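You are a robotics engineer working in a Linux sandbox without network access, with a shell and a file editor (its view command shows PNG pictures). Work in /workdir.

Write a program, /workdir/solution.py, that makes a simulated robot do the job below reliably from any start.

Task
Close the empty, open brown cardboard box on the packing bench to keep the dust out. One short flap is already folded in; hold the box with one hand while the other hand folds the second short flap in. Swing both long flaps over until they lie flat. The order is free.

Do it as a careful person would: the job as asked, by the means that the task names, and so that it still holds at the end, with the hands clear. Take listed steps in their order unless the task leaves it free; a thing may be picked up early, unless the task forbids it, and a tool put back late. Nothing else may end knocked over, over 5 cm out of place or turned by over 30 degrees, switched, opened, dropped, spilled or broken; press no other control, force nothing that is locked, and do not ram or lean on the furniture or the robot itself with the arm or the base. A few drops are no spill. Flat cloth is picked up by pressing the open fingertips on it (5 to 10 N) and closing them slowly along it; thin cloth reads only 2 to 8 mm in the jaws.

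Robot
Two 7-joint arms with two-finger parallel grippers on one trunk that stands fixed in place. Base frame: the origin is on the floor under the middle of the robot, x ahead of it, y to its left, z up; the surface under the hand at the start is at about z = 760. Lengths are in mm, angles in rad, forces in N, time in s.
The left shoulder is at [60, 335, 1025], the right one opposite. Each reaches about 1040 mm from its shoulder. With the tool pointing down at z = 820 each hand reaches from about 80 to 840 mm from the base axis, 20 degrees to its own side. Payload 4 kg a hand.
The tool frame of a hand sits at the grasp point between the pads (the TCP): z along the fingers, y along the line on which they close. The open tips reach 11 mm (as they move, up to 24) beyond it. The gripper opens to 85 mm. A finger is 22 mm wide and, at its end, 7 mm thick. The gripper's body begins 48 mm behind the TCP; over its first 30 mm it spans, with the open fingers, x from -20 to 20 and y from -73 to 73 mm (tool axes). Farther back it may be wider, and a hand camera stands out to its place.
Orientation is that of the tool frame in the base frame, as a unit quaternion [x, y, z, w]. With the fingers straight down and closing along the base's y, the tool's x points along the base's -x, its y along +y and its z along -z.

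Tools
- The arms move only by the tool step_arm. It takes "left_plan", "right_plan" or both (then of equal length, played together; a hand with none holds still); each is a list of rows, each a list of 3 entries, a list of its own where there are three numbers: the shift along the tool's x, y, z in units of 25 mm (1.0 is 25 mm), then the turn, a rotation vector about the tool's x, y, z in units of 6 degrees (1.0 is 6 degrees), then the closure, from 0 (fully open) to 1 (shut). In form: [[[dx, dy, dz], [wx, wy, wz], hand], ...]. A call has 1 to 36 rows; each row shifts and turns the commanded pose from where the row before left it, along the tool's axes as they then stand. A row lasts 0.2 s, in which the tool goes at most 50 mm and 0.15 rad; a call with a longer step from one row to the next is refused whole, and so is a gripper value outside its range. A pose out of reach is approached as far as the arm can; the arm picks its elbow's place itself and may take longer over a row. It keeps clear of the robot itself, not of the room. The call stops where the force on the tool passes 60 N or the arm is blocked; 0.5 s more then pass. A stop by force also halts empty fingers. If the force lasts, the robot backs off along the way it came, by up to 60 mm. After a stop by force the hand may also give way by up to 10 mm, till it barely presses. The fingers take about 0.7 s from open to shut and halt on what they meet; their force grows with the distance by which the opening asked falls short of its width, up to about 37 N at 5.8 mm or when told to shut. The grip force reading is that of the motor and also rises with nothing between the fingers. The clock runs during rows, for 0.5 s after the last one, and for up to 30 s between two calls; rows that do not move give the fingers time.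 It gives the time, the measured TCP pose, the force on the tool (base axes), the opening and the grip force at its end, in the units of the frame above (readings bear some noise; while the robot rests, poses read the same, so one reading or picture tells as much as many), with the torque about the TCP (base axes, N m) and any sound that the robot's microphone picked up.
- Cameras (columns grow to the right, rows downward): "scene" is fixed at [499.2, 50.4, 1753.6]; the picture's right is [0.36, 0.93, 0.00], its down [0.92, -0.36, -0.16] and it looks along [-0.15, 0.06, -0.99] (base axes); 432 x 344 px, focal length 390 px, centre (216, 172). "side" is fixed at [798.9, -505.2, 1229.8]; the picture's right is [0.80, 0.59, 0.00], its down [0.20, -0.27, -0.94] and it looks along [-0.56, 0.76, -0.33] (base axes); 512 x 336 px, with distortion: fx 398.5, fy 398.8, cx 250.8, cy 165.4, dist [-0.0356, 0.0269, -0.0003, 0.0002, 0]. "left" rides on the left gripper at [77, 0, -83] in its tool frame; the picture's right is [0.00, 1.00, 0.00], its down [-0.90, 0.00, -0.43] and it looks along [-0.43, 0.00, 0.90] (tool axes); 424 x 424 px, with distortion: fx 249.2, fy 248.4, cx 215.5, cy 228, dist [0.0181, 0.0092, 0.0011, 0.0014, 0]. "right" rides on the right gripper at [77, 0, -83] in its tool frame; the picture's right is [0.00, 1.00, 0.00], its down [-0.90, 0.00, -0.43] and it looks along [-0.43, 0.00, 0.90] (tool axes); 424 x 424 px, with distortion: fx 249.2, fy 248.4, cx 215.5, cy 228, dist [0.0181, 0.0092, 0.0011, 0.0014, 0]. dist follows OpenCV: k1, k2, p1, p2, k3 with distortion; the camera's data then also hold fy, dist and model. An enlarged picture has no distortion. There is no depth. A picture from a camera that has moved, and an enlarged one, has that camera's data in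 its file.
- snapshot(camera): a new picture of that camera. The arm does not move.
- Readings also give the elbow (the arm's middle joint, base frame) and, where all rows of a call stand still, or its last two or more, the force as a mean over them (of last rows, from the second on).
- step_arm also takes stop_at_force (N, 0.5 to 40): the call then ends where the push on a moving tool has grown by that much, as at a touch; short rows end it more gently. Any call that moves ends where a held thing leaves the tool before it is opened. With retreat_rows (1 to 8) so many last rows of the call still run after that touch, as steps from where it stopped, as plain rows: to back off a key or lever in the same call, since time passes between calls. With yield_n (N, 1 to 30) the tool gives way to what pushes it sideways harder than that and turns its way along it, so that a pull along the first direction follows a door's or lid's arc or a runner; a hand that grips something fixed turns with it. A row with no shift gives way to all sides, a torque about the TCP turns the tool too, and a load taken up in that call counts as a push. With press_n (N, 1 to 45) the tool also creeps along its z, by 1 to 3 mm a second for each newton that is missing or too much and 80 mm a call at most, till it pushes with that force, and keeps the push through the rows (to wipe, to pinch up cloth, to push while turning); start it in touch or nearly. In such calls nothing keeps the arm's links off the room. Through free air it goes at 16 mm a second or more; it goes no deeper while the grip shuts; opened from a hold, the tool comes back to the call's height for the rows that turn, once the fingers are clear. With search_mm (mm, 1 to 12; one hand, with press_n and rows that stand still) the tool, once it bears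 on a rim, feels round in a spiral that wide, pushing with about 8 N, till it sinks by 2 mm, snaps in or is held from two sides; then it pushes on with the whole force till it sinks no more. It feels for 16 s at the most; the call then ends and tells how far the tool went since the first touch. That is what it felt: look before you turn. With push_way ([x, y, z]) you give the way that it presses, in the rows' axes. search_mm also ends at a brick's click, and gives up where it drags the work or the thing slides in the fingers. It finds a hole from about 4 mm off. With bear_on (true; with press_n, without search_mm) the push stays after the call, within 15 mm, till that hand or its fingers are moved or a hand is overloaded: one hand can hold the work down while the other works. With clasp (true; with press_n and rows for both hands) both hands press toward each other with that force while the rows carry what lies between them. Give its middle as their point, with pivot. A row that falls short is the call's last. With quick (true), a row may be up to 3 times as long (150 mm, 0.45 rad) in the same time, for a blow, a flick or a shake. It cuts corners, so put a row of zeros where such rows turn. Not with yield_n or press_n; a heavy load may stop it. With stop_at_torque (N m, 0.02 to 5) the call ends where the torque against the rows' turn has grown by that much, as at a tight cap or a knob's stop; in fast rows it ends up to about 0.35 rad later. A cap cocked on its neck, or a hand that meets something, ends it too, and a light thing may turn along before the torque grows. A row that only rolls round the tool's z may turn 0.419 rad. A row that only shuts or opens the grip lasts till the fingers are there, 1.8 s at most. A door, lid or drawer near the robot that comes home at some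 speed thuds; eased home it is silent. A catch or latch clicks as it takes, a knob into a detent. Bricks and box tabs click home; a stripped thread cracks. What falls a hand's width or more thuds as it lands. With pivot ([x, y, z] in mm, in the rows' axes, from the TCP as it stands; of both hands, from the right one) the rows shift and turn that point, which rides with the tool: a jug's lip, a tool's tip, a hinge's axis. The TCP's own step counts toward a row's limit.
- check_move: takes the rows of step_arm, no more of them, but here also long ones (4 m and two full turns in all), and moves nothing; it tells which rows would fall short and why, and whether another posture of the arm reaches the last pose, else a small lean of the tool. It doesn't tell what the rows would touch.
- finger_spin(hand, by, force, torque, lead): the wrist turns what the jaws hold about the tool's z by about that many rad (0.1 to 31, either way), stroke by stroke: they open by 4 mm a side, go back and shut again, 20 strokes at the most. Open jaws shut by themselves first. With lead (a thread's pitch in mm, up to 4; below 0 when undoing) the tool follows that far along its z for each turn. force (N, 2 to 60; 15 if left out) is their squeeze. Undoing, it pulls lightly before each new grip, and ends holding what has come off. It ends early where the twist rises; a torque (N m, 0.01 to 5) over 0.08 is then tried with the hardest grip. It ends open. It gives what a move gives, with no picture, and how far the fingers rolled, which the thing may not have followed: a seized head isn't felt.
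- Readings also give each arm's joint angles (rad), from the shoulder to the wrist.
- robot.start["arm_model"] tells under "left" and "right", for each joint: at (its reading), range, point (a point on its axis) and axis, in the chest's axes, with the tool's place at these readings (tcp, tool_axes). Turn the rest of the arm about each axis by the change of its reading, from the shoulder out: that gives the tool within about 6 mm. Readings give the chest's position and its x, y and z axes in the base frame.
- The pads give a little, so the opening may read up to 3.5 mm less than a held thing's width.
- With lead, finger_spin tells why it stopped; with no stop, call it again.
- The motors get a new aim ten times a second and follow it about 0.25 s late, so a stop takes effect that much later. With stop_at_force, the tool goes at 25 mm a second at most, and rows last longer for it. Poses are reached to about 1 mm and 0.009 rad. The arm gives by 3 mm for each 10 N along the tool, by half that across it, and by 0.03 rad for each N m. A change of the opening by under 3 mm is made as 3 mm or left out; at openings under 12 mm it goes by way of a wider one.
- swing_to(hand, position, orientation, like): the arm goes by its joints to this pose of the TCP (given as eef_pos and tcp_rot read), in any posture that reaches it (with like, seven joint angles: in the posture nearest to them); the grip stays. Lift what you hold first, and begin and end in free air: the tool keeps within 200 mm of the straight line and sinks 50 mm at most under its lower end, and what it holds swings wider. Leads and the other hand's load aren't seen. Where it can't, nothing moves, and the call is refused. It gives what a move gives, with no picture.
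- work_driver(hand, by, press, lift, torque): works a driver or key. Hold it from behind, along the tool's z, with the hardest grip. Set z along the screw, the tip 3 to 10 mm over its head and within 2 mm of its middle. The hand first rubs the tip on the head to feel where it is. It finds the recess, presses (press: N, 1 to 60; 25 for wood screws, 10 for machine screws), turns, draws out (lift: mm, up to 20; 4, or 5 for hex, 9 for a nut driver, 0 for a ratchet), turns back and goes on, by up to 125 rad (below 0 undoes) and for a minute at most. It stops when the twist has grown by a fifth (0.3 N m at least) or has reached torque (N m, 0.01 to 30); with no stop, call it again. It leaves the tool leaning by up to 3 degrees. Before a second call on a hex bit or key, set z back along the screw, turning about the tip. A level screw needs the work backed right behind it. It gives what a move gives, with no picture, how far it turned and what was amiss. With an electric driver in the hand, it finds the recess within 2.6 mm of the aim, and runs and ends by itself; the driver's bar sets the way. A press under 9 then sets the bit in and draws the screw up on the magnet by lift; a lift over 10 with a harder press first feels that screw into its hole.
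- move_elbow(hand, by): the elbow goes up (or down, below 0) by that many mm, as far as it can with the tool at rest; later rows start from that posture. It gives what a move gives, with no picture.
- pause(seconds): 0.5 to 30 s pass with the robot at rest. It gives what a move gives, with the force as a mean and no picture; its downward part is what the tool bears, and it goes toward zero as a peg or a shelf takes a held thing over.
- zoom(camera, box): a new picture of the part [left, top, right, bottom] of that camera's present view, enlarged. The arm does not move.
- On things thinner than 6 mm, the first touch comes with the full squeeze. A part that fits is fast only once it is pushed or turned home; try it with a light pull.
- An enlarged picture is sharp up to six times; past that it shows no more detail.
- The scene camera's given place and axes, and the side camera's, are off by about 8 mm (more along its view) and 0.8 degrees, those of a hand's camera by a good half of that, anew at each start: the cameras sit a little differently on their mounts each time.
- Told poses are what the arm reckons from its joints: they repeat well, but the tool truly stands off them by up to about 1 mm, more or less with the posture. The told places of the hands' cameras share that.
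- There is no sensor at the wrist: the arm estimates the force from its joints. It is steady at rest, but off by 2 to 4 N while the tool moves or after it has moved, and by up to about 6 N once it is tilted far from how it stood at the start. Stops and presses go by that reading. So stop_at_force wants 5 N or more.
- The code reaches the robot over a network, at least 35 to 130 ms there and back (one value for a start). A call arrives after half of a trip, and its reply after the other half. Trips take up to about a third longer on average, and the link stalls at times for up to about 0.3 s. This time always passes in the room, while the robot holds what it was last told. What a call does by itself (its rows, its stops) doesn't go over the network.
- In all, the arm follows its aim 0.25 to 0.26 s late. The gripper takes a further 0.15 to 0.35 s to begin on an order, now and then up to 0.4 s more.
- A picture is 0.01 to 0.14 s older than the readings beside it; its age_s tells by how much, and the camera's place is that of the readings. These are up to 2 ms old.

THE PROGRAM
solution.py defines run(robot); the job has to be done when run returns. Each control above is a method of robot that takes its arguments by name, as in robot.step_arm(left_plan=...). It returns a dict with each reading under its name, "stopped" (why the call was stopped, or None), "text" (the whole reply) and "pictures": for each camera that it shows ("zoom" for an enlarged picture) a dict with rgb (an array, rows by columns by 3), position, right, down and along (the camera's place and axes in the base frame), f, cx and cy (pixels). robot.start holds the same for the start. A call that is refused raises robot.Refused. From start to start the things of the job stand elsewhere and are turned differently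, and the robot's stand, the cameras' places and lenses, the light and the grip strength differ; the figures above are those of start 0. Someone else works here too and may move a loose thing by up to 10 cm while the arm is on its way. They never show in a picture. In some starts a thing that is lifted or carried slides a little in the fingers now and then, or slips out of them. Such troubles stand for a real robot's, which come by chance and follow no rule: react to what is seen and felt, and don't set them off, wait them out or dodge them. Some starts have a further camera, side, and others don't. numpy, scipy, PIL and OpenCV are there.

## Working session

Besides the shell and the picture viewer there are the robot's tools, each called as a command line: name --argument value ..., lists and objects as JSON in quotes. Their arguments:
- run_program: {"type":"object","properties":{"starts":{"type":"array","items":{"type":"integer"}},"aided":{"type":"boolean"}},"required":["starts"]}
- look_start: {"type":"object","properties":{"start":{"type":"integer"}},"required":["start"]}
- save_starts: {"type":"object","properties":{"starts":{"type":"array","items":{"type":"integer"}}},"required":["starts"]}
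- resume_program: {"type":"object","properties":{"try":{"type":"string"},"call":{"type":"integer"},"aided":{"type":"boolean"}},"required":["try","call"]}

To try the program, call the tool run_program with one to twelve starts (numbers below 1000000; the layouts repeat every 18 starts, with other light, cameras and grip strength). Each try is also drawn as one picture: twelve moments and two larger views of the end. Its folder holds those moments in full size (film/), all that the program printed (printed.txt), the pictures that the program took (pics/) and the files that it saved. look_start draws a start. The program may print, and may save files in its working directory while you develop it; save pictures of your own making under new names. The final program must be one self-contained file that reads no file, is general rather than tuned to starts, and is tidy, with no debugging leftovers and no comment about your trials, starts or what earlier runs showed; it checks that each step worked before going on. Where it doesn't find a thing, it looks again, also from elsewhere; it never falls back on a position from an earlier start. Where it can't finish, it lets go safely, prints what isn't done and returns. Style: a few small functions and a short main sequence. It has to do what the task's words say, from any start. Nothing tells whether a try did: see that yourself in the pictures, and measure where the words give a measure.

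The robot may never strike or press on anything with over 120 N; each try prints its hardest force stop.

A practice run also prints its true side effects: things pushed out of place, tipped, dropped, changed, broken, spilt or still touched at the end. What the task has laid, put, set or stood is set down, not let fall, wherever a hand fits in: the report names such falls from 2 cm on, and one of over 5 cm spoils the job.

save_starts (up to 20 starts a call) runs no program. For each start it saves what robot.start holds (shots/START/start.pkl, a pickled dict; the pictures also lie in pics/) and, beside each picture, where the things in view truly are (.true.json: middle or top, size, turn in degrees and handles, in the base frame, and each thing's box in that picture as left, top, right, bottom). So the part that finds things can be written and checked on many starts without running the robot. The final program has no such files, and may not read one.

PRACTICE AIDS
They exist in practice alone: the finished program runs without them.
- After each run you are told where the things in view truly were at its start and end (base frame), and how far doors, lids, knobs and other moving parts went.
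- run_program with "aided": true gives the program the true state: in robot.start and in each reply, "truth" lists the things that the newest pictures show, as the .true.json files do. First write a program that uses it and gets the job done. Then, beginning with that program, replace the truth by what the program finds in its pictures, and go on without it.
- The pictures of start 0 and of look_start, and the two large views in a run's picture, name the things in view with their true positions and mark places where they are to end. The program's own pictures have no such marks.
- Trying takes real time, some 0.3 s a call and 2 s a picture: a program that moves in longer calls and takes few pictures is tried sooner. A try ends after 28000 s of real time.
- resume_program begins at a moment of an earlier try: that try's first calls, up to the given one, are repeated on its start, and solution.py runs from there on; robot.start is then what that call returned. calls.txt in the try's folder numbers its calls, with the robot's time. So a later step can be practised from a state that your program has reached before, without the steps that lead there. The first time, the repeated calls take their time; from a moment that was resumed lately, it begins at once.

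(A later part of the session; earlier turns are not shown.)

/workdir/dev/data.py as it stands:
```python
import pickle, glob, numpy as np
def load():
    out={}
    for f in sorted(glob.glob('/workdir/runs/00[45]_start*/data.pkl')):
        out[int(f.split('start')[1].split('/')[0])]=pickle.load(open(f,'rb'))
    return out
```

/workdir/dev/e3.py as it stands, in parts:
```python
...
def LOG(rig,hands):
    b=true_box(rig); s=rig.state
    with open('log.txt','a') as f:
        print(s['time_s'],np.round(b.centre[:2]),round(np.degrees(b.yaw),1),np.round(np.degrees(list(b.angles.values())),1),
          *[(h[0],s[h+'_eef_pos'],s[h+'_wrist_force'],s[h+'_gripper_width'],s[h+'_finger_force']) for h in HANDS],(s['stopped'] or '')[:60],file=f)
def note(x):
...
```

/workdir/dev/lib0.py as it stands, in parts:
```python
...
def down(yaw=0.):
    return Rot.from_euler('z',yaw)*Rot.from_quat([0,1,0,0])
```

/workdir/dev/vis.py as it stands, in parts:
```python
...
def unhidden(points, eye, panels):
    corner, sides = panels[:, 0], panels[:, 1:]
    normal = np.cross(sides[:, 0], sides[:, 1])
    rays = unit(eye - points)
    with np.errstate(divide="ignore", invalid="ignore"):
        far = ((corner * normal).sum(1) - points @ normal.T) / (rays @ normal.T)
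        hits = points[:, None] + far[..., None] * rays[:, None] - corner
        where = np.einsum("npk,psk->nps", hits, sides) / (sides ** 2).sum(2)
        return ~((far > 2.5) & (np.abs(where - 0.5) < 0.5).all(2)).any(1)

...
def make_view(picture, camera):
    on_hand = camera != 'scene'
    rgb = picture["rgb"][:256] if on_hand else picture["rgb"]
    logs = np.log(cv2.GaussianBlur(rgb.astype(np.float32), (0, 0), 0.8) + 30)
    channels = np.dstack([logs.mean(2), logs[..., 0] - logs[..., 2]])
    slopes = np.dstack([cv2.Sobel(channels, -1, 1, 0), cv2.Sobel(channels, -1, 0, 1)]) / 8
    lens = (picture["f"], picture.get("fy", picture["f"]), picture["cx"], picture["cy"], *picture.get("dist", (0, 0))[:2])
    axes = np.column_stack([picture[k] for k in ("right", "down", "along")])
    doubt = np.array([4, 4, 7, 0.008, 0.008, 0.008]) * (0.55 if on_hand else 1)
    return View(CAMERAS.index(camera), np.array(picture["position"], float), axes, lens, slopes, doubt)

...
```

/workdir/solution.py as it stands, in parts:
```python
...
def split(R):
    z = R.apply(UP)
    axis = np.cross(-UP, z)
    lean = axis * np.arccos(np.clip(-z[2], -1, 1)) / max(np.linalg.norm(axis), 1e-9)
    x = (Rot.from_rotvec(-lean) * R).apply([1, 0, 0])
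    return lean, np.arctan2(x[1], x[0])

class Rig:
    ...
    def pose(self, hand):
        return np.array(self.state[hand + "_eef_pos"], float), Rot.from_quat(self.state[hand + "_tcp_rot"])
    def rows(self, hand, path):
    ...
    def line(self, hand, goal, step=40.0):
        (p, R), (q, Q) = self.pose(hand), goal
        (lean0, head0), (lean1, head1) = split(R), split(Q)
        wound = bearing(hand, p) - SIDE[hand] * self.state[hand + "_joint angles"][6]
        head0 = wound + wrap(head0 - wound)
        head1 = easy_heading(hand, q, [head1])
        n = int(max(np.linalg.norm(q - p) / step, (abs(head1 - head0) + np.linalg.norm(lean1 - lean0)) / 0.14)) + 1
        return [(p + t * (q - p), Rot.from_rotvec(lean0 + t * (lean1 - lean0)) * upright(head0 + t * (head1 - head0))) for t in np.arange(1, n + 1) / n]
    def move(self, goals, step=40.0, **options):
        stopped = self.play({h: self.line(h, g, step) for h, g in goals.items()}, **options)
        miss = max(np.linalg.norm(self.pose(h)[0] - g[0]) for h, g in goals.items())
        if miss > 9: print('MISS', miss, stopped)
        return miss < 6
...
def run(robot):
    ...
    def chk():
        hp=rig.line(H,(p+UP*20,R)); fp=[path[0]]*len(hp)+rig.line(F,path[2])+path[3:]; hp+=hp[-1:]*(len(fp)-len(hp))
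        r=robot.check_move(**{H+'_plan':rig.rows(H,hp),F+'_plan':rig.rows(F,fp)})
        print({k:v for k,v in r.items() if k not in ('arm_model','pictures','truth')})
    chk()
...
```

```bash
cd /workdir; grep -h -o "stopped.*" runs/005_start*/log.txt | sort | uniq -c; cat runs/005_start23/printed.txt | cut -c1-300 | head -12; cat runs/005_start31/printed.txt | cut -c1-300 | head
cat > dev/final.py <<'EOF'
"""Close the open cardboard box on the packing bench.

The box is found by fitting its card edges to the pictures of both hand cameras and the scene
camera. One hand holds it by its closed end while the other folds the short flap in; then the
long flaps are swung over. Every fold is checked by feel and by sight.

Box frame: origin in the middle of the rim, x toward the flap that is already folded in.
"""
from dataclasses import dataclass, replace

import cv2
import numpy as np
from scipy.spatial.transform import Rotation as Rot

UP = np.array([0.0, 0.0, 1.0])
HANDS = ("left", "right")
CAMERAS = HANDS + ("scene",)
SIDE = {"left": 1.0, "right": -1.0}
HAND_CAMERA = np.array([77.0, 0.0, -83.0])
WRIST_BACK = 309.0
EASY_REACH = 695.0

BENCH_Z = 760.0
HALF_LENGTH, HEIGHT, CARD, FLAP_DEPTH = 125.0, 126.5, 3.0, 82.0
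# Each flap: the way it folds, its hinge's distance from the middle and height over the rim, half its span.
FLAPS = {"folded": ((-1, 0), 123.5, -1.5, 81.0), "short": ((1, 0), 123.5, -1.5, 81.0),
         "front": ((0, 1), 83.5, 1.5, 123.0), "back": ((0, -1), 83.5, 1.5, 123.0)}
SHORT_FLAPS, LONG_FLAPS = ("folded", "short"), ("front", "back")
WIDE_OPEN, LOOKS_FLAT = np.radians(108), np.radians(25)

LOOKOUTS = ((500, 0), (500, 220), (500, -220), (700, 0), (350, 0))
CLEAR_HEIGHT = 125.0
HOLD_OPENING, HOLD_GAP, HOLD_FORCE = 66.0, 9.0, 16.0
# Outward tilt and sideways lean of the holding hand, best first. Without tilt it only presses down.
HOLD_POSTURES = np.radians([(20, 0), (16, 0), (16, 10), (14, 18), (12, 25), (12, 32), (0, 20), (-15, 20), (-30, 20)])
ATTEMPTS = 4


class Trouble(Exception):
    """A step did not work."""


def wrap(angle):
    return (angle + np.pi) % (2 * np.pi) - np.pi


def unit(v):
    return v / np.maximum(np.linalg.norm(v, axis=-1, keepdims=True), 1e-9)


# ---------------------------------------------------------------- the box

@dataclass
class Box:
    centre: np.ndarray
    yaw: float
    angles: dict

    def way(self, x, y):
        c, s = np.cos(self.yaw), np.sin(self.yaw)
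        return np.array([c * x - s * y, s * x + c * y, 0.0])

    def with_flap(self, flap, angle):
        return replace(self, angles={**self.angles, flap: angle})

    def hinge(self, flap):
        """The middle of a flap's hinge, the way into the box and the way along the hinge."""
        (x, y), distance, rise, _ = FLAPS[flap]
        return self.centre - self.way(x, y) * distance + UP * rise, self.way(x, y), self.way(y, -x)

    def panels(self):
        """The four flaps, then the four walls, each as a corner and two sides."""
        flaps, walls = [], []
        for flap, (_, _, _, span) in FLAPS.items():
            middle, inward, along = self.hinge(flap)
            outreach = inward * np.cos(self.angles[flap]) + UP * np.sin(self.angles[flap])
            flaps.append((middle - along * span, along * 2 * span, outreach * FLAP_DEPTH))
            walls.append((middle - along * (span + 2), along * 2 * (span + 2), -UP * HEIGHT))
        return np.array(flaps + walls)

    def edge_points(self, spacing=10.0, outline_only=False):
        """Points on the card's edges and the edges' directions; the outline is the flaps' hinges and lips."""
        panels = self.panels()
        edges = [edge for o, u, v in panels[:4] for edge in ((o, u), (o + v, u))]
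        if not outline_only:
            edges += [edge for o, u, v in panels[:4] for edge in ((o, v), (o + u, v))]
            edges += [edge for o, u, v in panels[4:] for edge in ((o, v), (o + v, u))]
        points, ways = [], []
        for start, run in edges:
            count = int(np.linalg.norm(run) / spacing)
            points.append(start + np.outer((np.arange(count) + 0.5) / count, run))
            ways.append(np.tile(unit(run), (count, 1)))
        return np.vstack(points), np.vstack(ways)

    def hides(self, points, eye):
        panels = self.panels()
        corners, sides = panels[:, 0], panels[:, 1:]
        normals, rays = np.cross(sides[:, 0], sides[:, 1]), unit(eye - points)
        ahead = ((corners * normals).sum(1) - points @ normals.T) / (rays @ normals.T + 1e-9)
        hits = points[:, None] + ahead[..., None] * rays[:, None] - corners
        within = np.abs(np.einsum("npk,psk->nps", hits, sides) / (sides ** 2).sum(2) - 0.5) < 0.5
        return ((ahead > 0.8 * CARD) & within.all(2)).any(1)


# ---------------------------------------------------------------- seeing

@dataclass
class View:
    eye: np.ndarray
    axes: np.ndarray
    lens: tuple
    slopes: np.ndarray
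    mount_doubt: np.ndarray

    def project(self, points):
        fx, fy, cx, cy, k1, k2 = self.lens
        q = (points - self.eye) @ self.axes
        q = q[..., :2] / np.maximum(q[..., 2:], 1.0)
        r2 = np.minimum((q ** 2).sum(-1, keepdims=True), 2.0)
        return q * (1 + k1 * r2 + k2 * r2 ** 2) * (fx, fy) + (cx, cy)

    def nudged(self, amounts):
        by = amounts * self.mount_doubt
        return replace(self, eye=self.eye + self.axes @ by[:3], axes=self.axes @ cv2.Rodrigues(by[3:])[0])

    def edginess(self, pixels, tangents):
        """From 0 to 1: how clearly an edge runs through each pixel in the given direction."""
        slopes = cv2.remap(self.slopes, pixels.astype(np.float32), None, cv2.INTER_LINEAR)
        x, y = np.split(unit(tangents), 2, axis=-1)
        across = ((slopes[..., :2] * y - slopes[..., 2:] * x) ** 2).sum(-1)
        along = ((slopes[..., :2] * x + slopes[..., 2:] * y) ** 2).sum(-1)
        return across / (across + 6 * along + 0.02 ** 2)

    def scan(self, box, offsets):
        """The box's edge points in sight, a 1 mm step across each in pixels, and the edginess at these offsets."""
        points, ways = box.edge_points()
        pixels = self.project(points)
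        framed = ((pixels > 3) & (pixels < np.array(self.slopes.shape[1::-1]) - 4)).all(1)
        tangents = unit(self.project(points + ways) - pixels)
        steps = tangents[:, ::-1] * (1, -1) * self.lens[0] / np.linalg.norm(points - self.eye, axis=1, keepdims=True)
        strength = self.edginess(pixels[:, None] + offsets[:, None] * steps[:, None], tangents[:, None])
        seen = framed & ~box.hides(points, self.eye)
        return points[seen], steps[seen], strength[seen]


def make_view(picture, on_hand):
    """Slopes of log brightness and warmth, which no colour cast changes; a hand's fingers are cut off."""
    rgb = picture["rgb"][:int(picture["cy"] + 0.11 * picture["f"])] if on_hand else picture["rgb"]
    logs = np.log(cv2.GaussianBlur(rgb.astype(np.float32), (0, 0), 0.8) + 30)
    channels = np.dstack([logs.mean(2), logs[..., 0] - logs[..., 2]])
    slopes = np.dstack([cv2.Sobel(channels, -1, 1, 0), cv2.Sobel(channels, -1, 0, 1)]) / 8
    lens = (picture["f"], picture.get("fy", picture["f"]), picture["cx"], picture["cy"], *picture.get("dist", (0, 0))[:2])
    axes = np.column_stack([picture[name] for name in ("right", "down", "along")])
    doubt = np.array([4, 4, 7, 0.008, 0.008, 0.008]) * (0.55 if on_hand else 1.0)
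    return View(np.array(picture["position"], float), axes, lens, slopes, doubt)


def support(box, views):
    """For each edge point in sight, how well the pictures bear it out."""
    return np.concatenate([view.scan(box, np.linspace(-2.25, 2.25, 7))[2].max(1) for view in views])


def agreement(box, views):
    return (support(box, views) - 0.5).sum()


def level_edge_maps(views, grid, height, directions):
    """The edginess of all views together on a level plane, one map for each direction."""
    plane = np.dstack([grid, np.full(grid.shape[:2], height)])
    maps = np.zeros((len(directions), *grid.shape[:2]), np.float32)
    for view in views:
        pixels = view.project(plane)
        dx, dy = view.project(plane + (1, 0, 0)) - pixels, view.project(plane + (0, 1, 0)) - pixels
        for total, a in zip(maps, directions):
            total += cv2.dilate(view.edginess(pixels, dx * np.cos(a) + dy * np.sin(a)), np.ones((3, 3)))
    return [cv2.GaussianBlur(total, (0, 0), 1.0) for total in maps]


def likely_boxes(like, views, count=4, cell=4.0, margin=48):
    """Slide and turn the box's outline over all the bench in reach; the best few places."""
    grid = np.mgrid[80:1000:cell, -580:580:cell].transpose(1, 2, 0)
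    middles = grid[margin:-margin, margin:-margin]
    points, ways = replace(like, centre=np.zeros(3), yaw=0.0).edge_points(16.0, outline_only=True)
    levels = np.round(points[:, 2], -1)
    directions, yaws = np.radians(np.arange(0, 180, 15)), np.radians(np.arange(0, 360, 3))
    maps = {level: level_edge_maps(views, grid, like.centre[2] + level, directions) for level in set(levels)}
    scores = np.zeros((len(yaws), *middles.shape[:2]), np.float32)
    for score, turn in zip(scores, Rot.from_rotvec(np.outer(yaws, UP))):
        cells = np.round(turn.apply(points) / cell).astype(int) + margin
        for (i, j, _), (x, y, _), level in zip(cells, turn.apply(ways), levels):
            edges = maps[level][round(np.arctan2(y, x) / directions[1]) % len(directions)]
            score += edges[i:i + score.shape[0], j:j + score.shape[1]]
    boxes = []
    for _ in range(count):
        k, i, j = np.unravel_index(scores.argmax(), scores.shape)
        boxes.append(replace(like, centre=np.append(middles[i, j], like.centre[2]), yaw=yaws[k]))
        scores[np.abs(wrap(yaws - yaws[k])) < 0.3, max(i - 6, 0):i + 7, max(j - 6, 0):j + 7] = 0
    return boxes


def match_edges(box, view, reach):
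    """Edge points in the box's frame, the pixels where they show, mm per pixel across the edge, and trust."""
    offsets = np.arange(-reach, reach + 0.1, 0.75)
    points, steps, strength = view.scan(box, offsets)
    pull = strength ** 4 * np.exp(-(offsets / reach) ** 2) + 1e-9
    pull *= np.abs(offsets - offsets[pull.argmax(1)][:, None]) <= 4
    pixels = view.project(points) + (pull @ offsets / pull.sum(1))[:, None] * steps
    local = (points - box.centre) @ np.column_stack([box.way(1, 0), box.way(0, 1), UP])
    return local, pixels, steps / (steps ** 2 + 1e-9).sum(1, keepdims=True), 0.1 * strength.max(1) ** 2


def refine(box, views):
    """Fit the box's place and turn, and each camera's seat on its mount, to the edges in the pictures."""
    def unpack(x):
        moved = replace(box, centre=box.centre + np.append(100 * x[:2], 0), yaw=box.yaw + x[2])
        return moved, [view.nudged(amounts) for view, amounts in zip(views, x[3:].reshape(-1, 6))]

    def misses(x, matches):
        moved, nudged = unpack(x)
        frame = np.array([moved.way(1, 0), moved.way(0, 1), UP])
        return np.concatenate([((view.project(local @ frame + moved.centre) - pixels) * scale).sum(1)
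                               for view, (local, pixels, scale, _) in zip(nudged, matches)])

    x = np.zeros(3 + 6 * len(views))
    for reach in (21, 15, 12, 9, 6, 4.5, 4.5):
        moved, nudged = unpack(x)
        matches = [match_edges(moved, view, reach) for view in nudged]
        trust, miss = np.concatenate([match[3] for match in matches]), misses(x, matches)
        slope = np.column_stack([(misses(x + 1e-3 * d, matches) - miss) / 1e-3 for d in np.eye(len(x))])
        step = np.zeros_like(x)
        for _ in range(6):
            weighted = slope.T * trust / (1 + ((miss + slope @ step) / (0.3 * reach)) ** 2)
            step = -np.linalg.solve(weighted @ slope + np.eye(len(x)), weighted @ miss + x)
        x = x + step
    return unpack(x)


def measure_flaps(box, views):
    """The box with the flap angles that suit the pictures best; covered short flaps are left as they are."""
    for flap in LONG_FLAPS + SHORT_FLAPS:
        if flap in LONG_FLAPS or min(box.angles[cover] for cover in LONG_FLAPS) > np.pi / 3:
            trials = [box.with_flap(flap, angle) for angle in np.linspace(0, WIDE_OPEN, 37)]
            box = max(trials, key=lambda trial: agreement(trial, views))
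    return box


def locate(expected, views, known=True):
    """The box that suits the views best, and the corrected views. A known box keeps its ends."""
    guesses = likely_boxes(expected, views)
    if known:
        guesses = [expected] + [guess for guess in guesses if np.cos(guess.yaw - expected.yaw) > 0]
    return max((refine(guess, views) for guess in guesses), key=lambda fit: agreement(*fit))


def plainly_seen(box, views):
    from_hands = support(box, views[:len(HANDS)])
    return len(from_hands) > 100 and from_hands.mean() > 0.68


# ---------------------------------------------------------------- moving

def shoulder(hand):
    return np.array([60.0, 335.0 * SIDE[hand], 1025.0])


def bearing(hand, point):
    x, y, _ = point - shoulder(hand)
    return np.arctan2(y, x)


def easy_heading(hand, point, options):
    """Of these headings for the hand's camera side, the one that twists the wrist least."""
    straight = bearing(hand, point)
    return straight + min((wrap(option - straight) for option in options), key=abs)


def attitude(lean, heading):
    """Fingers down with the camera side toward the heading, then leaned by a rotation vector."""
    return Rot.from_rotvec(lean) * Rot.from_euler("z", heading) * Rot.from_euler("x", np.pi)


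def lean_and_heading(turn):
    fingers = turn.apply(UP)
    lean = unit(np.cross(-UP, fingers)) * np.arccos(np.clip(-fingers[2], -1, 1))
    x, y, _ = (Rot.from_rotvec(-lean) * turn).apply([1, 0, 0])
    return lean, np.arctan2(y, x)


def in_easy_reach(hand, place, turn):
    return np.linalg.norm(place - turn.apply(UP) * WRIST_BACK - shoulder(hand)) < EASY_REACH


def tip_reach(opening):
    """How far the fingertips stand beyond the TCP; they swing on an arc as the jaws move."""
    return 57.15 * np.sqrt(1 - (opening / 114.3 - 0.094) ** 2) - 32.9


class Rig:
    """The robot, moved along paths of poses (place, turn) in the base frame."""

    def __init__(self, robot):
        self.robot = robot
        self.readings = dict(robot.start)
        self.opening = {hand: 0.0 for hand in HANDS}

    def pose(self, hand):
        return np.array(self.readings[hand + "_eef_pos"], float), Rot.from_quat(self.readings[hand + "_tcp_rot"])

    def push(self, hand):
        return self.readings[hand + "_wrist_force"][2]

    def views(self):
        return [make_view(self.robot.snapshot(camera=name)["pictures"][name], name in HANDS) for name in CAMERAS]

    def line(self, hand, goal, step=40.0):
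        """A straight path to the goal, turning the way round that keeps the wrist within its range."""
        (start, turn), (end, end_turn) = self.pose(hand), goal
        (lean, heading), (end_lean, end_heading) = lean_and_heading(turn), lean_and_heading(end_turn)
        wound = bearing(hand, start) - SIDE[hand] * self.readings[hand + "_joint angles"][6]
        heading = wound + wrap(heading - wound)
        swing, tip = easy_heading(hand, end, [end_heading]) - heading, end_lean - lean
        count = int(max(np.linalg.norm(end - start) / step, (abs(swing) + np.linalg.norm(tip)) / 0.14)) + 1
        return [(start + t * (end - start), attitude(lean + t * tip, heading + t * swing))
                for t in np.arange(1, count + 1) / count]

    def rows(self, hand, path):
        return [[(turn.inv().apply(end - start) / 25).tolist(),
                 ((turn.inv() * end_turn).as_rotvec() / np.radians(6)).tolist(), 1 - self.opening[hand] / 85]
                for (start, turn), (end, end_turn) in zip([self.pose(hand)] + path, path)]

    def can_follow(self, hand, path):
        return "fall short" not in self.robot.check_move(**{hand + "_plan": self.rows(hand, path)})["text"]

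    def follow(self, paths, **options):
        """Play the hands' paths together; gives why that was stopped, or None."""
        count = max(map(len, paths.values()))
        plans = {hand + "_plan": self.rows(hand, path + path[-1:] * (count - len(path))) for hand, path in paths.items()}
        for i in range(0, count, 36):
            self.readings.update(self.robot.step_arm(**{name: rows[i:i + 36] for name, rows in plans.items()}, **options))
            if self.readings["stopped"]:
                break
        return self.readings["stopped"]

    def raise_elbows(self):
        for hand in HANDS:
            self.readings.update(self.robot.move_elbow(hand=hand, by=150))

    def travel(self, goals):
        """Go to these poses through free air; raised elbows let the arms pass each other."""
        for _ in range(3):
            if self.follow({hand: self.line(hand, goal) for hand, goal in goals.items()}):
                break
            if all(np.linalg.norm(self.pose(hand)[0] - goal[0]) < 10 for hand, goal in goals.items()):
                return
            self.raise_elbows()
        raise Trouble("an arm did not get to its place")

    def press_down(self, hand, force, **options):
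        place, turn = self.pose(hand)
        return self.follow({hand: [(place, turn)] * 9}, press_n=force, push_way=turn.inv().apply(-UP).tolist(), **options)


# ---------------------------------------------------------------- planning

def watch_pose(hand, target):
    """High on the hand's own side, with the target in the part of the picture that the fingers leave free."""
    eye = np.array([min(target[0] - 30, 520), target[1] + SIDE[hand] * 280, target[2] + 405])
    ahead = unit(target - eye)
    forward = unit(np.array([1.0, 0, 0]) - ahead * ahead[0])
    turn = Rot.from_matrix(np.column_stack([forward, np.cross(ahead, forward), ahead])) * Rot.from_euler("y", 0.19)
    return eye - turn.apply(HAND_CAMERA), turn


def hold_pose(box, hand):
    """One fingertip on the folded flap, the other just outside the end wall; and whether that one gets under the rim."""
    edge, outward = box.centre + box.way(HALF_LENGTH, 0), box.way(1, 0)
    heading = easy_heading(hand, edge, [box.yaw + np.pi / 2, box.yaw - np.pi / 2])
    camera_side = np.array([np.cos(heading), np.sin(heading), 0])
    for tilt, lean in HOLD_POSTURES:
        turn = Rot.from_rotvec(np.cross(camera_side, UP) * lean) * attitude(box.way(0, tilt), heading)
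        jaws = turn.apply([0, HOLD_OPENING, 0])
        jaws *= np.sign(jaws @ outward)
        inner_tip = edge + outward * (HOLD_GAP - jaws @ outward) + UP * 11 * np.sin(lean) + camera_side * (45 * lean - 12)
        place = inner_tip + jaws / 2 - turn.apply(UP) * tip_reach(HOLD_OPENING)
        if in_easy_reach(hand, place, turn):
            return place, turn, tilt > 0
    raise Trouble("the box is out of reach")


def stroke(box, flap, turn):
    """Poses of the shut fingers: high behind the flap, down beside it, then along its arc till it is flat."""
    middle, inward, along = box.hinge(flap)
    middle = middle + along * 45 * (along @ turn.apply(UP))
    tips = [middle - inward * 58 + UP * height for height in (105, 62)]
    for angle in np.radians([90, 78, 66, 54, 42, 30, 19, 9, 0]):
        outreach, face = inward * np.cos(angle) + UP * np.sin(angle), UP * np.cos(angle) - inward * np.sin(angle)
        corner = turn.apply(np.tanh(8 * turn.inv().apply(face)) * (11, 7, 0))
        tips.append(middle + outreach * 60 + face * CARD / 2 + corner)
    return [(tip - turn.apply(UP) * tip_reach(0), turn) for tip in tips]


def strokes(box, flap, hand):
    """The strokes in reach, best first. The hand leans toward its shoulder, for reach and to give the other room."""
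    middle, inward, _ = box.hinge(flap)
    outward = np.arctan2(-inward[1], -inward[0])
    heading = easy_heading(hand, middle, [outward, outward + np.pi / 2, outward - np.pi / 2])
    axis = unit(np.cross(UP, shoulder(hand) - middle))
    leans = np.radians((0, 10, 20, 30, 40) if flap in LONG_FLAPS else (15, 25, 5, 35))
    paths = [stroke(box, flap, attitude(axis * lean, heading)) for lean in leans]
    paths = [path for path in paths if all(in_easy_reach(hand, *pose) for pose in path)]
    if not paths:
        raise Trouble("the flap is out of reach")
    return paths


def hand_on_side(box, way):
    """The hand on that side of the box, as seen from the robot's middle."""
    return "left" if np.cross(box.centre, way)[2] > 0 else "right"


# ---------------------------------------------------------------- steps

def survey(rig, last=None):
    """Stand back, find the box and measure its flaps; where it doesn't show, look from elsewhere."""
    targets = [np.array([x, y, BENCH_Z + HEIGHT]) for x, y in LOOKOUTS]
    expected = last or Box(targets[0], 0.0, {flap: 0.0 if flap == "folded" else WIDE_OPEN for flap in FLAPS})
    for target in ([last.centre] if last else []) + targets:
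        rig.travel({hand: watch_pose(hand, target) for hand in HANDS})
        box, views = locate(expected, rig.views(), known=bool(last))
        box = measure_flaps(box, views)
        if plainly_seen(box, views) and box.angles["folded"] < LOOKS_FLAT:
            return box
    raise Trouble("the box is not to be seen")


def confirm(rig, box):
    """Look again from where the hands are; the box has to be about where it was."""
    seen, views = locate(box, rig.views())
    if not plainly_seen(seen, views) or np.linalg.norm(seen.centre - box.centre) > 25 or np.cos(seen.yaw - box.yaw) < 0.99:
        raise Trouble("the box is not where it was")
    return seen


def hold(rig, box, hand):
    """Grip the box across the top edge of its closed end and bear down on it; gives the box with its felt height."""
    place, turn, grips = hold_pose(box, hand)
    rig.travel({hand: (place + UP * (box.centre[2] + CLEAR_HEIGHT - place[2]), turn)})
    descent = rig.line(hand, (place + UP * 12, turn), 15) + [(place + UP * z, turn) for z in range(10, -14, -2)]
    touched = rig.follow({hand: descent}, stop_at_force=8)
    rise = UP * (rig.pose(hand)[0] - place)
    if not touched or abs(rise[2]) > 9:
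        raise Trouble("the holding hand did not land on the folded flap")
    lifted = place + rise + UP * 6
    rig.follow({hand: [(lifted, turn)] * 2})
    if grips:
        rig.follow({hand: [(lifted - box.way(d, 0), turn) for d in np.linspace(0, HOLD_GAP + 5, 6)]})
    rig.press_down(hand, HOLD_FORCE, bear_on=True)
    for squeezes in range(1, 6 if grips else 0):
        rig.opening[hand] -= 3.6
        slipped = rig.press_down(hand, HOLD_FORCE, bear_on=True)
        if squeezes >= 2 and not slipped and rig.readings[hand + "_finger_force"] > 6:
            break
    box = replace(box, centre=box.centre + rise)
    check_hold(rig, hand, place[2] + rise[2])
    return box


def check_hold(rig, hand, height):
    if rig.push(hand) < HOLD_FORCE / 2 or abs(rig.pose(hand)[0][2] - height) > 10:
        raise Trouble("the box is not held")


def fold(rig, box, flap, hand):
    """Swing a flap over with the shut fingertips, press it down and feel that it lies flat."""
    for path in strokes(box, flap, hand):
        if rig.can_follow(hand, rig.line(hand, path[0]) + path[1:] + [(path[-1][0] + UP * CLEAR_HEIGHT, path[-1][1])]):
            break
    else:
        raise Trouble("the arm has no room for the stroke")
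    rig.travel({hand: path[0]})
    for part in (path[1:2], path[2:-1]):
        if rig.follow({hand: rig.line(hand, part[0], 14) + part[1:]}, stop_at_force=15):
            raise Trouble("something is in the fingers' way")
    rig.press_down(hand, 10)
    if rig.push(hand) < 6 or abs(rig.pose(hand)[0][2] - path[-1][0][2]) > 5:
        raise Trouble("the flap did not go flat")
    lift_clear(rig, hand, box)
    return box.with_flap(flap, 0.0)


def lift_clear(rig, hand, box):
    """Let go of what the hand holds, draw it back along its fingers and raise it above the flaps."""
    height = box.centre[2] + CLEAR_HEIGHT
    if rig.opening[hand] and rig.pose(hand)[0][2] < height - 20:
        rig.opening[hand] = min(rig.readings[hand + "_gripper_width"] + 10, 85.0)
        rig.follow({hand: [rig.pose(hand)] * 4})
    for _ in range(3):
        place, turn = rig.pose(hand)
        if place[2] < height - 20:
            back = place - turn.apply(UP) * 15
            rig.follow({hand: [(back + UP * z, turn) for z in np.linspace(0, height - back[2], 8)]})


def withdraw(rig, box):
    for hand in sorted(HANDS, key=rig.opening.get):
        lift_clear(rig, hand, box)
    rig.opening = {hand: 0.0 for hand in HANDS}


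def fold_short_flap(rig, box, flap):
    holder, folder = hand_on_side(box, box.way(1, 0)), hand_on_side(box, box.way(-1, 0))
    place, turn, _ = hold_pose(box, holder)
    place[2] = box.centre[2] + CLEAR_HEIGHT
    rig.opening[holder] = HOLD_OPENING
    rig.travel({holder: (place, turn), folder: strokes(box, flap, folder)[0][0]})
    rig.raise_elbows()
    box = hold(rig, confirm(rig, box), holder)
    height = rig.pose(holder)[0][2]
    box = fold(rig, confirm(rig, box), flap, folder)
    check_hold(rig, holder, height)
    return box


def fold_long_flap(rig, box, flap):
    middle, inward, _ = box.hinge(flap)
    hand = min(HANDS, key=lambda hand: np.linalg.norm(middle - inward * 400 - shoulder(hand)))
    rig.travel({hand: strokes(box, flap, hand)[0][0]})
    return fold(rig, confirm(rig, box), flap, hand)


def close_flap(rig, box, flap):
    """Fold one flap till it both feels and looks flat."""
    for _ in range(ATTEMPTS):
        try:
            box = (fold_long_flap if flap in LONG_FLAPS else fold_short_flap)(rig, box, flap)
            felt_flat = True
        except (Trouble, rig.robot.Refused) as trouble:
            print(f"{flap} flap: {trouble}")
            felt_flat = False
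        withdraw(rig, box)
        box = survey(rig, box)
        if felt_flat and box.angles[flap] < LOOKS_FLAT:
            return box
    raise Trouble(f"the {flap} flap would not go flat")


def run(robot):
    rig = Rig(robot)
    to_do = ["short", *LONG_FLAPS]
    try:
        box = survey(rig)
        to_do[1:] = sorted(LONG_FLAPS, key=lambda flap: np.linalg.norm(box.hinge(flap)[0]))
        while to_do:
            box = close_flap(rig, box, to_do[0])
            to_do.pop(0)
        print("The box is closed.")
    except (Trouble, robot.Refused) as trouble:
        print(f"Not done ({trouble}). Flaps still to fold: {', '.join(to_do)}.")
EOF
cat > dev/trace.py <<'EOF'


# ======== dev tracing only ========
import pickle as _pk, time as _t
_DATA=[]; _T={}
def _log(*a):
    with open('log.txt','a') as f: print(*a,file=f)
def _truth(r):
    t=r.get('truth')
    if not t: return ''
    if isinstance(t,dict): t=t.get('things',t)
    _T.update({x['name'].split()[0]:x for x in t if 'master' in x['name']})
    return (_T['master']['centre'][:2],_T['master'].get('yaw'),[_T[k]['now'] for k in ('right','left','front','back') if k in _T])
_follow=Rig.follow
def _f(self,paths,**o):
    r=_follow(self,paths,**o); s=self.readings
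    miss={h:round(float(np.linalg.norm(self.pose(h)[0]-p[-1][0])),1) for h,p in paths.items()}
    _log(s['time_s'],_truth(s),{k:v for k,v in o.items() if k!='push_way'},miss,*[(h[0],s[h+'_eef_pos'],s[h+'_wrist_force'],s[h+'_gripper_width'],s[h+'_finger_force']) for h in HANDS],(r or '')[:70])
    return r
Rig.follow=_f
def _v(self):
    P={n:self.robot.snapshot(camera=n)['pictures'][n] for n in CAMERAS}; _DATA.append(P); _pk.dump(_DATA,open('views.pkl','wb'))
    return [make_view(P[n],n in HANDS) for n in CAMERAS]
Rig.views=_v
_ps=plainly_seen
def plainly_seen(box,views):
    s=support(box,views[:2]); _log('# seen',np.round(box.centre,1),round(np.degrees(box.yaw),1),np.round(np.degrees(list(box.angles.values()))),len(s),round(float(s.mean()),2))
    return _ps(box,views)
_cf=Rig.can_follow
def _c(self,hand,path):
    r=_cf(self,hand,path); _log('# can_follow',hand,r,len(path)); return r
Rig.can_follow=_c
EOF
cat dev/final.py dev/trace.py > solution.py
cd dev; cat > t7.py <<'EOF'
from data import *; from final import *; import time
np.set_printoptions(suppress=True,linewidth=200)
D=load(); N={'long A':'front','long B':'back'}
for k,v in list(D.items())[:7]:
  for d in (v[0],v[1],v[-1]):
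    c,y,a=d['box']; t=Box(c,y,{N.get(n,n):x for n,x in a.items()})
    V=[make_view(p,n in HANDS) for n,p in d['views'].items()]
    t0=time.time(); b,W=locate(replace(t,centre=c+[7,-7,0]),V,d['tag']!='survey'); b=measure_flaps(b,W)
    print(k,d['tag'],np.round(b.centre-c,1),round(np.degrees(wrap(b.yaw-y)),1),np.round(np.degrees(list(b.angles.values()))),plainly_seen(b,W),round(support(b,W[:2]).mean(),2),round(time.time()-t0,1))
EOF
python t7.py
```

```text
      1 stopped in row 11 (right hand): the force on the tool passed
      1 stopped in row 2 (left hand): the held thing left the tool; 
      2 stopped in row 3 (left hand): the held thing left the tool; 
      2 stopped in row 3 (right hand): the held thing left the tool;
      1 stopped in row 4 (left hand): the held thing left the tool; 
      1 stopped in row 4 (right hand): the held thing left the tool;
      2 stopped in row 6 (right hand): the held thing left the tool;
      2 stopped in row 7 (left hand): the held thing left the tool; 
      1 stopped in row 7 (right hand): the held thing left the tool;
hold right [20.  0.] 630.9268263811371
MISS 89.45695166769367 None
hold left [20.  0.] 610.3020562794065
MISS 51.275345603722805 None
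16 survey [-0.8  1.7  0. ] 0.2 [  0. 108. 108. 108.] True 0.87 1.6
16 hover [ 0.4 -2.4  0. ] -0.1 [  0. 108. 108. 108.] True 0.87 1.5
16 end [-1.1 -1.   0. ] 0.6 [-0. -0.  0.  3.] True 0.91 0.9
17 survey [1.1 1.3 0. ] 0.6 [  0. 108. 108. 108.] True 0.86 1.6
17 hover [-2.2  0.9  0. ] 0.6 [  0. 105. 108. 108.] True 0.81 1.5
17 end [-1.3  1.6  0. ] 0.4 [-0. -0.  0.  0.] True 0.92 0.9
19 survey [ 0.6 -0.1  0. ] -0.1 [  0. 108. 108. 108.] True 0.86 1.5
19 hover [-0.7 -0.5  0. ] 0.2 [  3. 108. 108. 108.] True 0.83 1.4
19 end [-0.3  1.6  0. ] 0.1 [-0. -0.  0.  0.] True 0.88 0.9
20 survey [7.5 2.9 0. ] 0.3 [  0. 108. 108. 108.] True 0.86 1.5
20 hover [ 4.1 -1.2  0. ] -0.1 [  6. 108. 108. 108.] True 0.85 1.5
20 end [6.3 2.8 0. ] -0.1 [-0. -0.  0.  0.] True 0.93 0.9
21 survey [4.2 4.3 0. ] 0.1 [  0. 108. 108. 108.] True 0.88 1.6
21 hover [2.9 0.9 0. ] 0.2 [  0. 108. 108. 108.] True 0.88 1.5
21 end [3.2 1.4 0. ] 0.2 [-0. -0.  3.  0.] True 0.91 0.9
22 survey [5.3 1.1 0. ] -0.3 [  0. 108. 108. 108.] True 0.82 1.5
22 hover [1.1 0.3 0. ] 0.1 [  0. 108. 108. 108.] True 0.84 1.4
22 end [5.1 2.2 0. ] -0.4 [-0. -0.  0.  0.] True 0.9 0.9
23 survey [4.5 3.6 0. ] -0.6 [  0. 108. 105. 108.] True 0.85 1.6
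23 hover [-2.6  0.9  0. ] -0.0 [  0. 105. 108. 108.] True 0.86 1.5
23 end [4.1 3.2 0. ] -0.3 [ 0. 60. 87. 87.] True 0.76 1.7
```

run_program --starts '[23,31,16,33]' --aided true

```text
start 23: the program ran to its end; ended at 106 s after 60 calls; force stops 0; side effects: none; picture: runs/007_start23/film.png
truly, at the start (base frame, mm): master carton middle [487.0, -124.0, 823.0], turned -31.0 degrees; left flap of the master carton middle [370.0, -54.0, 924.0], turned to 108.0 degrees (shut 0.0, open 108.0); front flap of the master carton middle [437.0, -207.0, 927.0], turned to 108.0 degrees (shut 0.0, open 108.0); back flap of the master carton middle [537.0, -42.0, 927.0], turned to 108.0 degrees (shut 0.0, open 108.0); right flap of the master carton middle [558.0, -167.0, 885.0], turned to -0.0 degrees (shut 0.0, open 108.0); scrap of tape middle [683.0, -27.0, 760.0], turned -48.0 degrees; right dust flap middle [721.0, -232.0, 894.0], turned to 90.0 degrees (shut 0.0, open 90.0); right dust flap middle [795.0, -225.0, 894.0], turned to 90.0 degrees (shut 0.0, open 90.0); tuck flap middle [753.0, -288.0, 952.0], turned to 12.0 degrees (shut 90.0, open 0.0); white packing bag middle [833.0, 96.0, 768.0], its own corners [[945.0, 210.0, 767.0], [746.0, 229.0, 760.0], [724.0, -10.0, 762.0], [922.0, -29.0, 769.0]], 100% lying open; white packing bag middle [831.0, 58.0, 761.0], its own corners [[950.0, -51.0, 760.0], [965.0, 148.0, 761.0], [726.0, 167.0, 760.0], [710.0, -33.0, 760.0]], 100% lying open; volume knob middle [654.0, -417.0, 850.0], turned to 60.0 degrees (shut 0.0, open 120.0); carton lid middle [755.0, -288.0, 911.0], turned to 90.0 degrees (shut 0.0, open 90.0); white packing bag middle [852.0, 55.0, 763.0], its own corners [[753.0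, -72.0, 760.0], [953.0, -70.0, 761.0], [951.0, 169.0, 763.0], [751.0, 168.0, 761.0]], 100% lying open; left dust flap middle [723.0, -344.0, 894.0], turned to 90.0 degrees (shut 0.0, open 90.0); white packing bag middle [859.0, 44.0, 767.0], its own corners [[995.0, 130.0, 764.0], [807.0, 196.0, 763.0], [728.0, -30.0, 762.0], [916.0, -96.0, 765.0]], 100% lying open
truly, at the end (base frame, mm): master carton middle [478.0, -119.0, 823.0], turned -31.0 degrees; left flap of the master carton middle [408.0, -76.0, 885.0], turned to -0.0 degrees (shut 0.0, open 108.0); front flap of the master carton middle [457.0, -155.0, 888.0], turned to -0.0 degrees (shut 0.0, open 108.0); back flap of the master carton middle [500.0, -82.0, 888.0], turned to -0.0 degrees (shut 0.0, open 108.0); right flap of the master carton middle [549.0, -161.0, 885.0], turned to -0.0 degrees (shut 0.0, open 108.0); tuck flap middle [753.0, -288.0, 952.0], turned to 12.0 degrees (shut 90.0, open 0.0); volume knob middle [654.0, -417.0, 850.0], turned to 60.0 degrees (shut 0.0, open 120.0)
truly, parts that move: left flap of the master carton turns from 0 (shut) to 108 (open) degrees: 108 at the start, -0 to 108 on the way, -0 at the end; front flap of the master carton turns from 0 (shut) to 108 (open) degrees: 108 at the start, -0 to 108.1 on the way, -0 at the end; back flap of the master carton turns from 0 (shut) to 108 (open) degrees: 108 at the start, -0 to 108.1 on the way, -0 at the end; right flap of the master carton turns from 0 (shut) to 108 (open) degrees: -0 at the start, -0 to -0 on the way, -0 at the end; right dust flap turns from 0 (shut) to 90 (open) degrees: 90 at the start, 90 to 90 on the way, 90 at the end; right dust flap turns from 0 (shut) to 90 (open) degrees: 90 at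 the start, 90 to 90 on the way, 90 at the end; tuck flap turns from 90 (shut) to 0 (open) degrees: 12 at the start, 12 to 12 on the way, 12 at the end; volume knob turns from 0 (shut) to 120 (open) degrees: 60 at the start, 60 to 60 on the way, 60 at the end
The box is closed.

start 31: the program ran to its end; ended at 99 s after 60 calls; force stops 0; side effects: none; picture: runs/007_start31/film.png
truly, at the start (base frame, mm): master carton middle [416.0, 144.0, 823.0], turned 6.0 degrees; left flap of the master carton middle [281.0, 130.0, 924.0], turned to 108.0 degrees (shut 0.0, open 108.0); front flap of the master carton middle [426.0, 48.0, 927.0], turned to 108.0 degrees (shut 0.0, open 108.0); back flap of the master carton middle [406.0, 240.0, 927.0], turned to 108.0 degrees (shut 0.0, open 108.0); right flap of the master carton middle [498.0, 152.0, 885.0], turned to -0.0 degrees (shut 0.0, open 108.0); scrap of tape middle [608.0, 523.0, 760.0], turned -65.0 degrees
truly, at the end (base frame, mm): master carton middle [410.0, 143.0, 823.0], turned 6.0 degrees; left flap of the master carton middle [327.0, 135.0, 885.0], turned to -0.0 degrees (shut 0.0, open 108.0); front flap of the master carton middle [414.0, 101.0, 888.0], turned to -0.0 degrees (shut 0.0, open 108.0); back flap of the master carton middle [405.0, 185.0, 888.0], turned to -0.0 degrees (shut 0.0, open 108.0); right flap of the master carton middle [492.0, 151.0, 885.0], turned to -0.0 degrees (shut 0.0, open 108.0)
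truly, parts that move: left flap of the master carton turns from 0 (shut) to 108 (open) degrees: 108 at the start, -0 to 108 on the way, -0 at the end; front flap of the master carton turns from 0 (shut) to 108 (open) degrees: 108 at the start, -0 to 108.1 on the way, -0 at the end; back flap of the master carton turns from 0 (shut) to 108 (open) degrees: 108 at the start, -0 to 108.1 on the way, -0 at the end; right flap of the master carton turns from 0 (shut) to 108 (open) degrees: -0 at the start, -0 to -0 on the way, -0 at the end; tuck flap turns from 90 (shut) to 0 (open) degrees: 12 at the start, 12 to 12 on the way, 12 at the end; right dust flap turns from 0 (shut) to 90 (open) degrees: 90 at the start, 90 to 90 on the way, 90 at the end; right dust flap turns from 0 (shut) to 90 (open) degrees: 90 at the start, 90 to 90 on the way, 90 at the end; right dust flap turns from 0 (shut) to 90 (open) degrees: 90 at the start, 90 to 90 on the way, 90 at the end
The box is closed.

start 16: the program ran to its end; ended at 99 s after 60 calls; force stops 0; side effects: none; picture: runs/007_start16/film.png
truly, at the start (base frame, mm): master carton middle [609.0, -178.0, 823.0], turned -48.0 degrees; left flap of the master carton middle [518.0, -76.0, 924.0], turned to 108.0 degrees (shut 0.0, open 108.0); front flap of the master carton middle [537.0, -242.0, 927.0], turned to 108.0 degrees (shut 0.0, open 108.0); back flap of the master carton middle [681.0, -114.0, 927.0], turned to 108.0 degrees (shut 0.0, open 108.0); right flap of the master carton middle [664.0, -240.0, 885.0], turned to -0.0 degrees (shut 0.0, open 108.0)
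truly, at the end (base frame, mm): master carton middle [605.0, -173.0, 823.0], turned -48.0 degrees; left flap of the master carton middle [550.0, -111.0, 885.0], turned to -0.0 degrees (shut 0.0, open 108.0); front flap of the master carton middle [573.0, -201.0, 888.0], turned to -0.0 degrees (shut 0.0, open 108.0); back flap of the master carton middle [636.0, -145.0, 888.0], turned to -0.0 degrees (shut 0.0, open 108.0); right flap of the master carton middle [659.0, -235.0, 885.0], turned to -0.0 degrees (shut 0.0, open 108.0)
truly, parts that move: left flap of the master carton turns from 0 (shut) to 108 (open) degrees: 108 at the start, -0 to 108 on the way, -0 at the end; front flap of the master carton turns from 0 (shut) to 108 (open) degrees: 108 at the start, -0 to 108.1 on the way, -0 at the end; back flap of the master carton turns from 0 (shut) to 108 (open) degrees: 108 at the start, -0 to 108.1 on the way, -0 at the end; right flap of the master carton turns from 0 (shut) to 108 (open) degrees: -0 at the start, -0 to -0 on the way, -0 at the end; tuck flap turns from 90 (shut) to 0 (open) degrees: 12 at the start, 12 to 12 on the way, 12 at the end; right dust flap turns from 0 (shut) to 90 (open) degrees: 90 at the start, 90 to 90 on the way, 90 at the end; left dust flap turns from 0 (shut) to 90 (open) degrees: 90 at the start, 90 to 90 on the way, 90 at the end; carton lid turns from 0 (shut) to 90 (open) degrees: 90 at the start, 90 to 90 on the way, 90 at the end
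The box is closed.

start 33: the program ran to its end; ended at 102 s after 60 calls; force stops 0; side effects: none; picture: runs/007_start33/film.png
truly, at the start (base frame, mm): master carton middle [586.0, -136.0, 823.0], turned 47.0 degrees; left flap of the master carton middle [493.0, -236.0, 924.0], turned to 108.0 degrees (shut 0.0, open 108.0); front flap of the master carton middle [656.0, -202.0, 927.0], turned to 108.0 degrees (shut 0.0, open 108.0); back flap of the master carton middle [516.0, -70.0, 927.0], turned to 108.0 degrees (shut 0.0, open 108.0); right flap of the master carton middle [642.0, -76.0, 885.0], turned to -0.0 degrees (shut 0.0, open 108.0); volume knob middle [754.0, -467.0, 850.0], turned to 60.0 degrees (shut 0.0, open 120.0); right dust flap middle [821.0, -282.0, 894.0], turned to 90.0 degrees (shut 0.0, open 90.0); tuck flap middle [853.0, -338.0, 952.0], turned to 12.0 degrees (shut 90.0, open 0.0); left dust flap middle [823.0, -394.0, 894.0], turned to 90.0 degrees (shut 0.0, open 90.0); power key middle [757.0, -494.0, 846.0], slid to -0.0 (shut 0.0, open 2.0); carton lid middle [855.0, -338.0, 911.0], turned to 90.0 degrees (shut 0.0, open 90.0)
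truly, at the end (base frame, mm): master carton middle [581.0, -140.0, 823.0], turned 47.0 degrees; left flap of the master carton middle [525.0, -201.0, 885.0], turned to -0.0 degrees (shut 0.0, open 108.0); front flap of the master carton middle [612.0, -169.0, 888.0], turned to -0.0 degrees (shut 0.0, open 108.0); back flap of the master carton middle [550.0, -111.0, 888.0], turned to -0.0 degrees (shut 0.0, open 108.0); right flap of the master carton middle [637.0, -79.0, 885.0], turned to -0.0 degrees (shut 0.0, open 108.0)
truly, parts that move: left flap of the master carton turns from 0 (shut) to 108 (open) degrees: 108 at the start, -0 to 108 on the way, -0 at the end; front flap of the master carton turns from 0 (shut) to 108 (open) degrees: 108 at the start, -0 to 108.1 on the way, -0 at the end; back flap of the master carton turns from 0 (shut) to 108 (open) degrees: 108 at the start, -0 to 108.1 on the way, -0 at the end; right flap of the master carton turns from 0 (shut) to 108 (open) degrees: -0 at the start, -0 to -0 on the way, -0 at the end; volume knob turns from 0 (shut) to 120 (open) degrees: 60 at the start, 60 to 60 on the way, 60 at the end; right dust flap turns from 0 (shut) to 90 (open) degrees: 90 at the start, 90 to 90 on the way, 90 at the end; tuck flap turns from 90 (shut) to 0 (open) degrees: 12 at the start, 12 to 12 on the way, 12 at the end; left dust flap turns from 0 (shut) to 90 (open) degrees: 90 at the start, 90 to 90 on the way, 90 at the end
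The box is closed.
```

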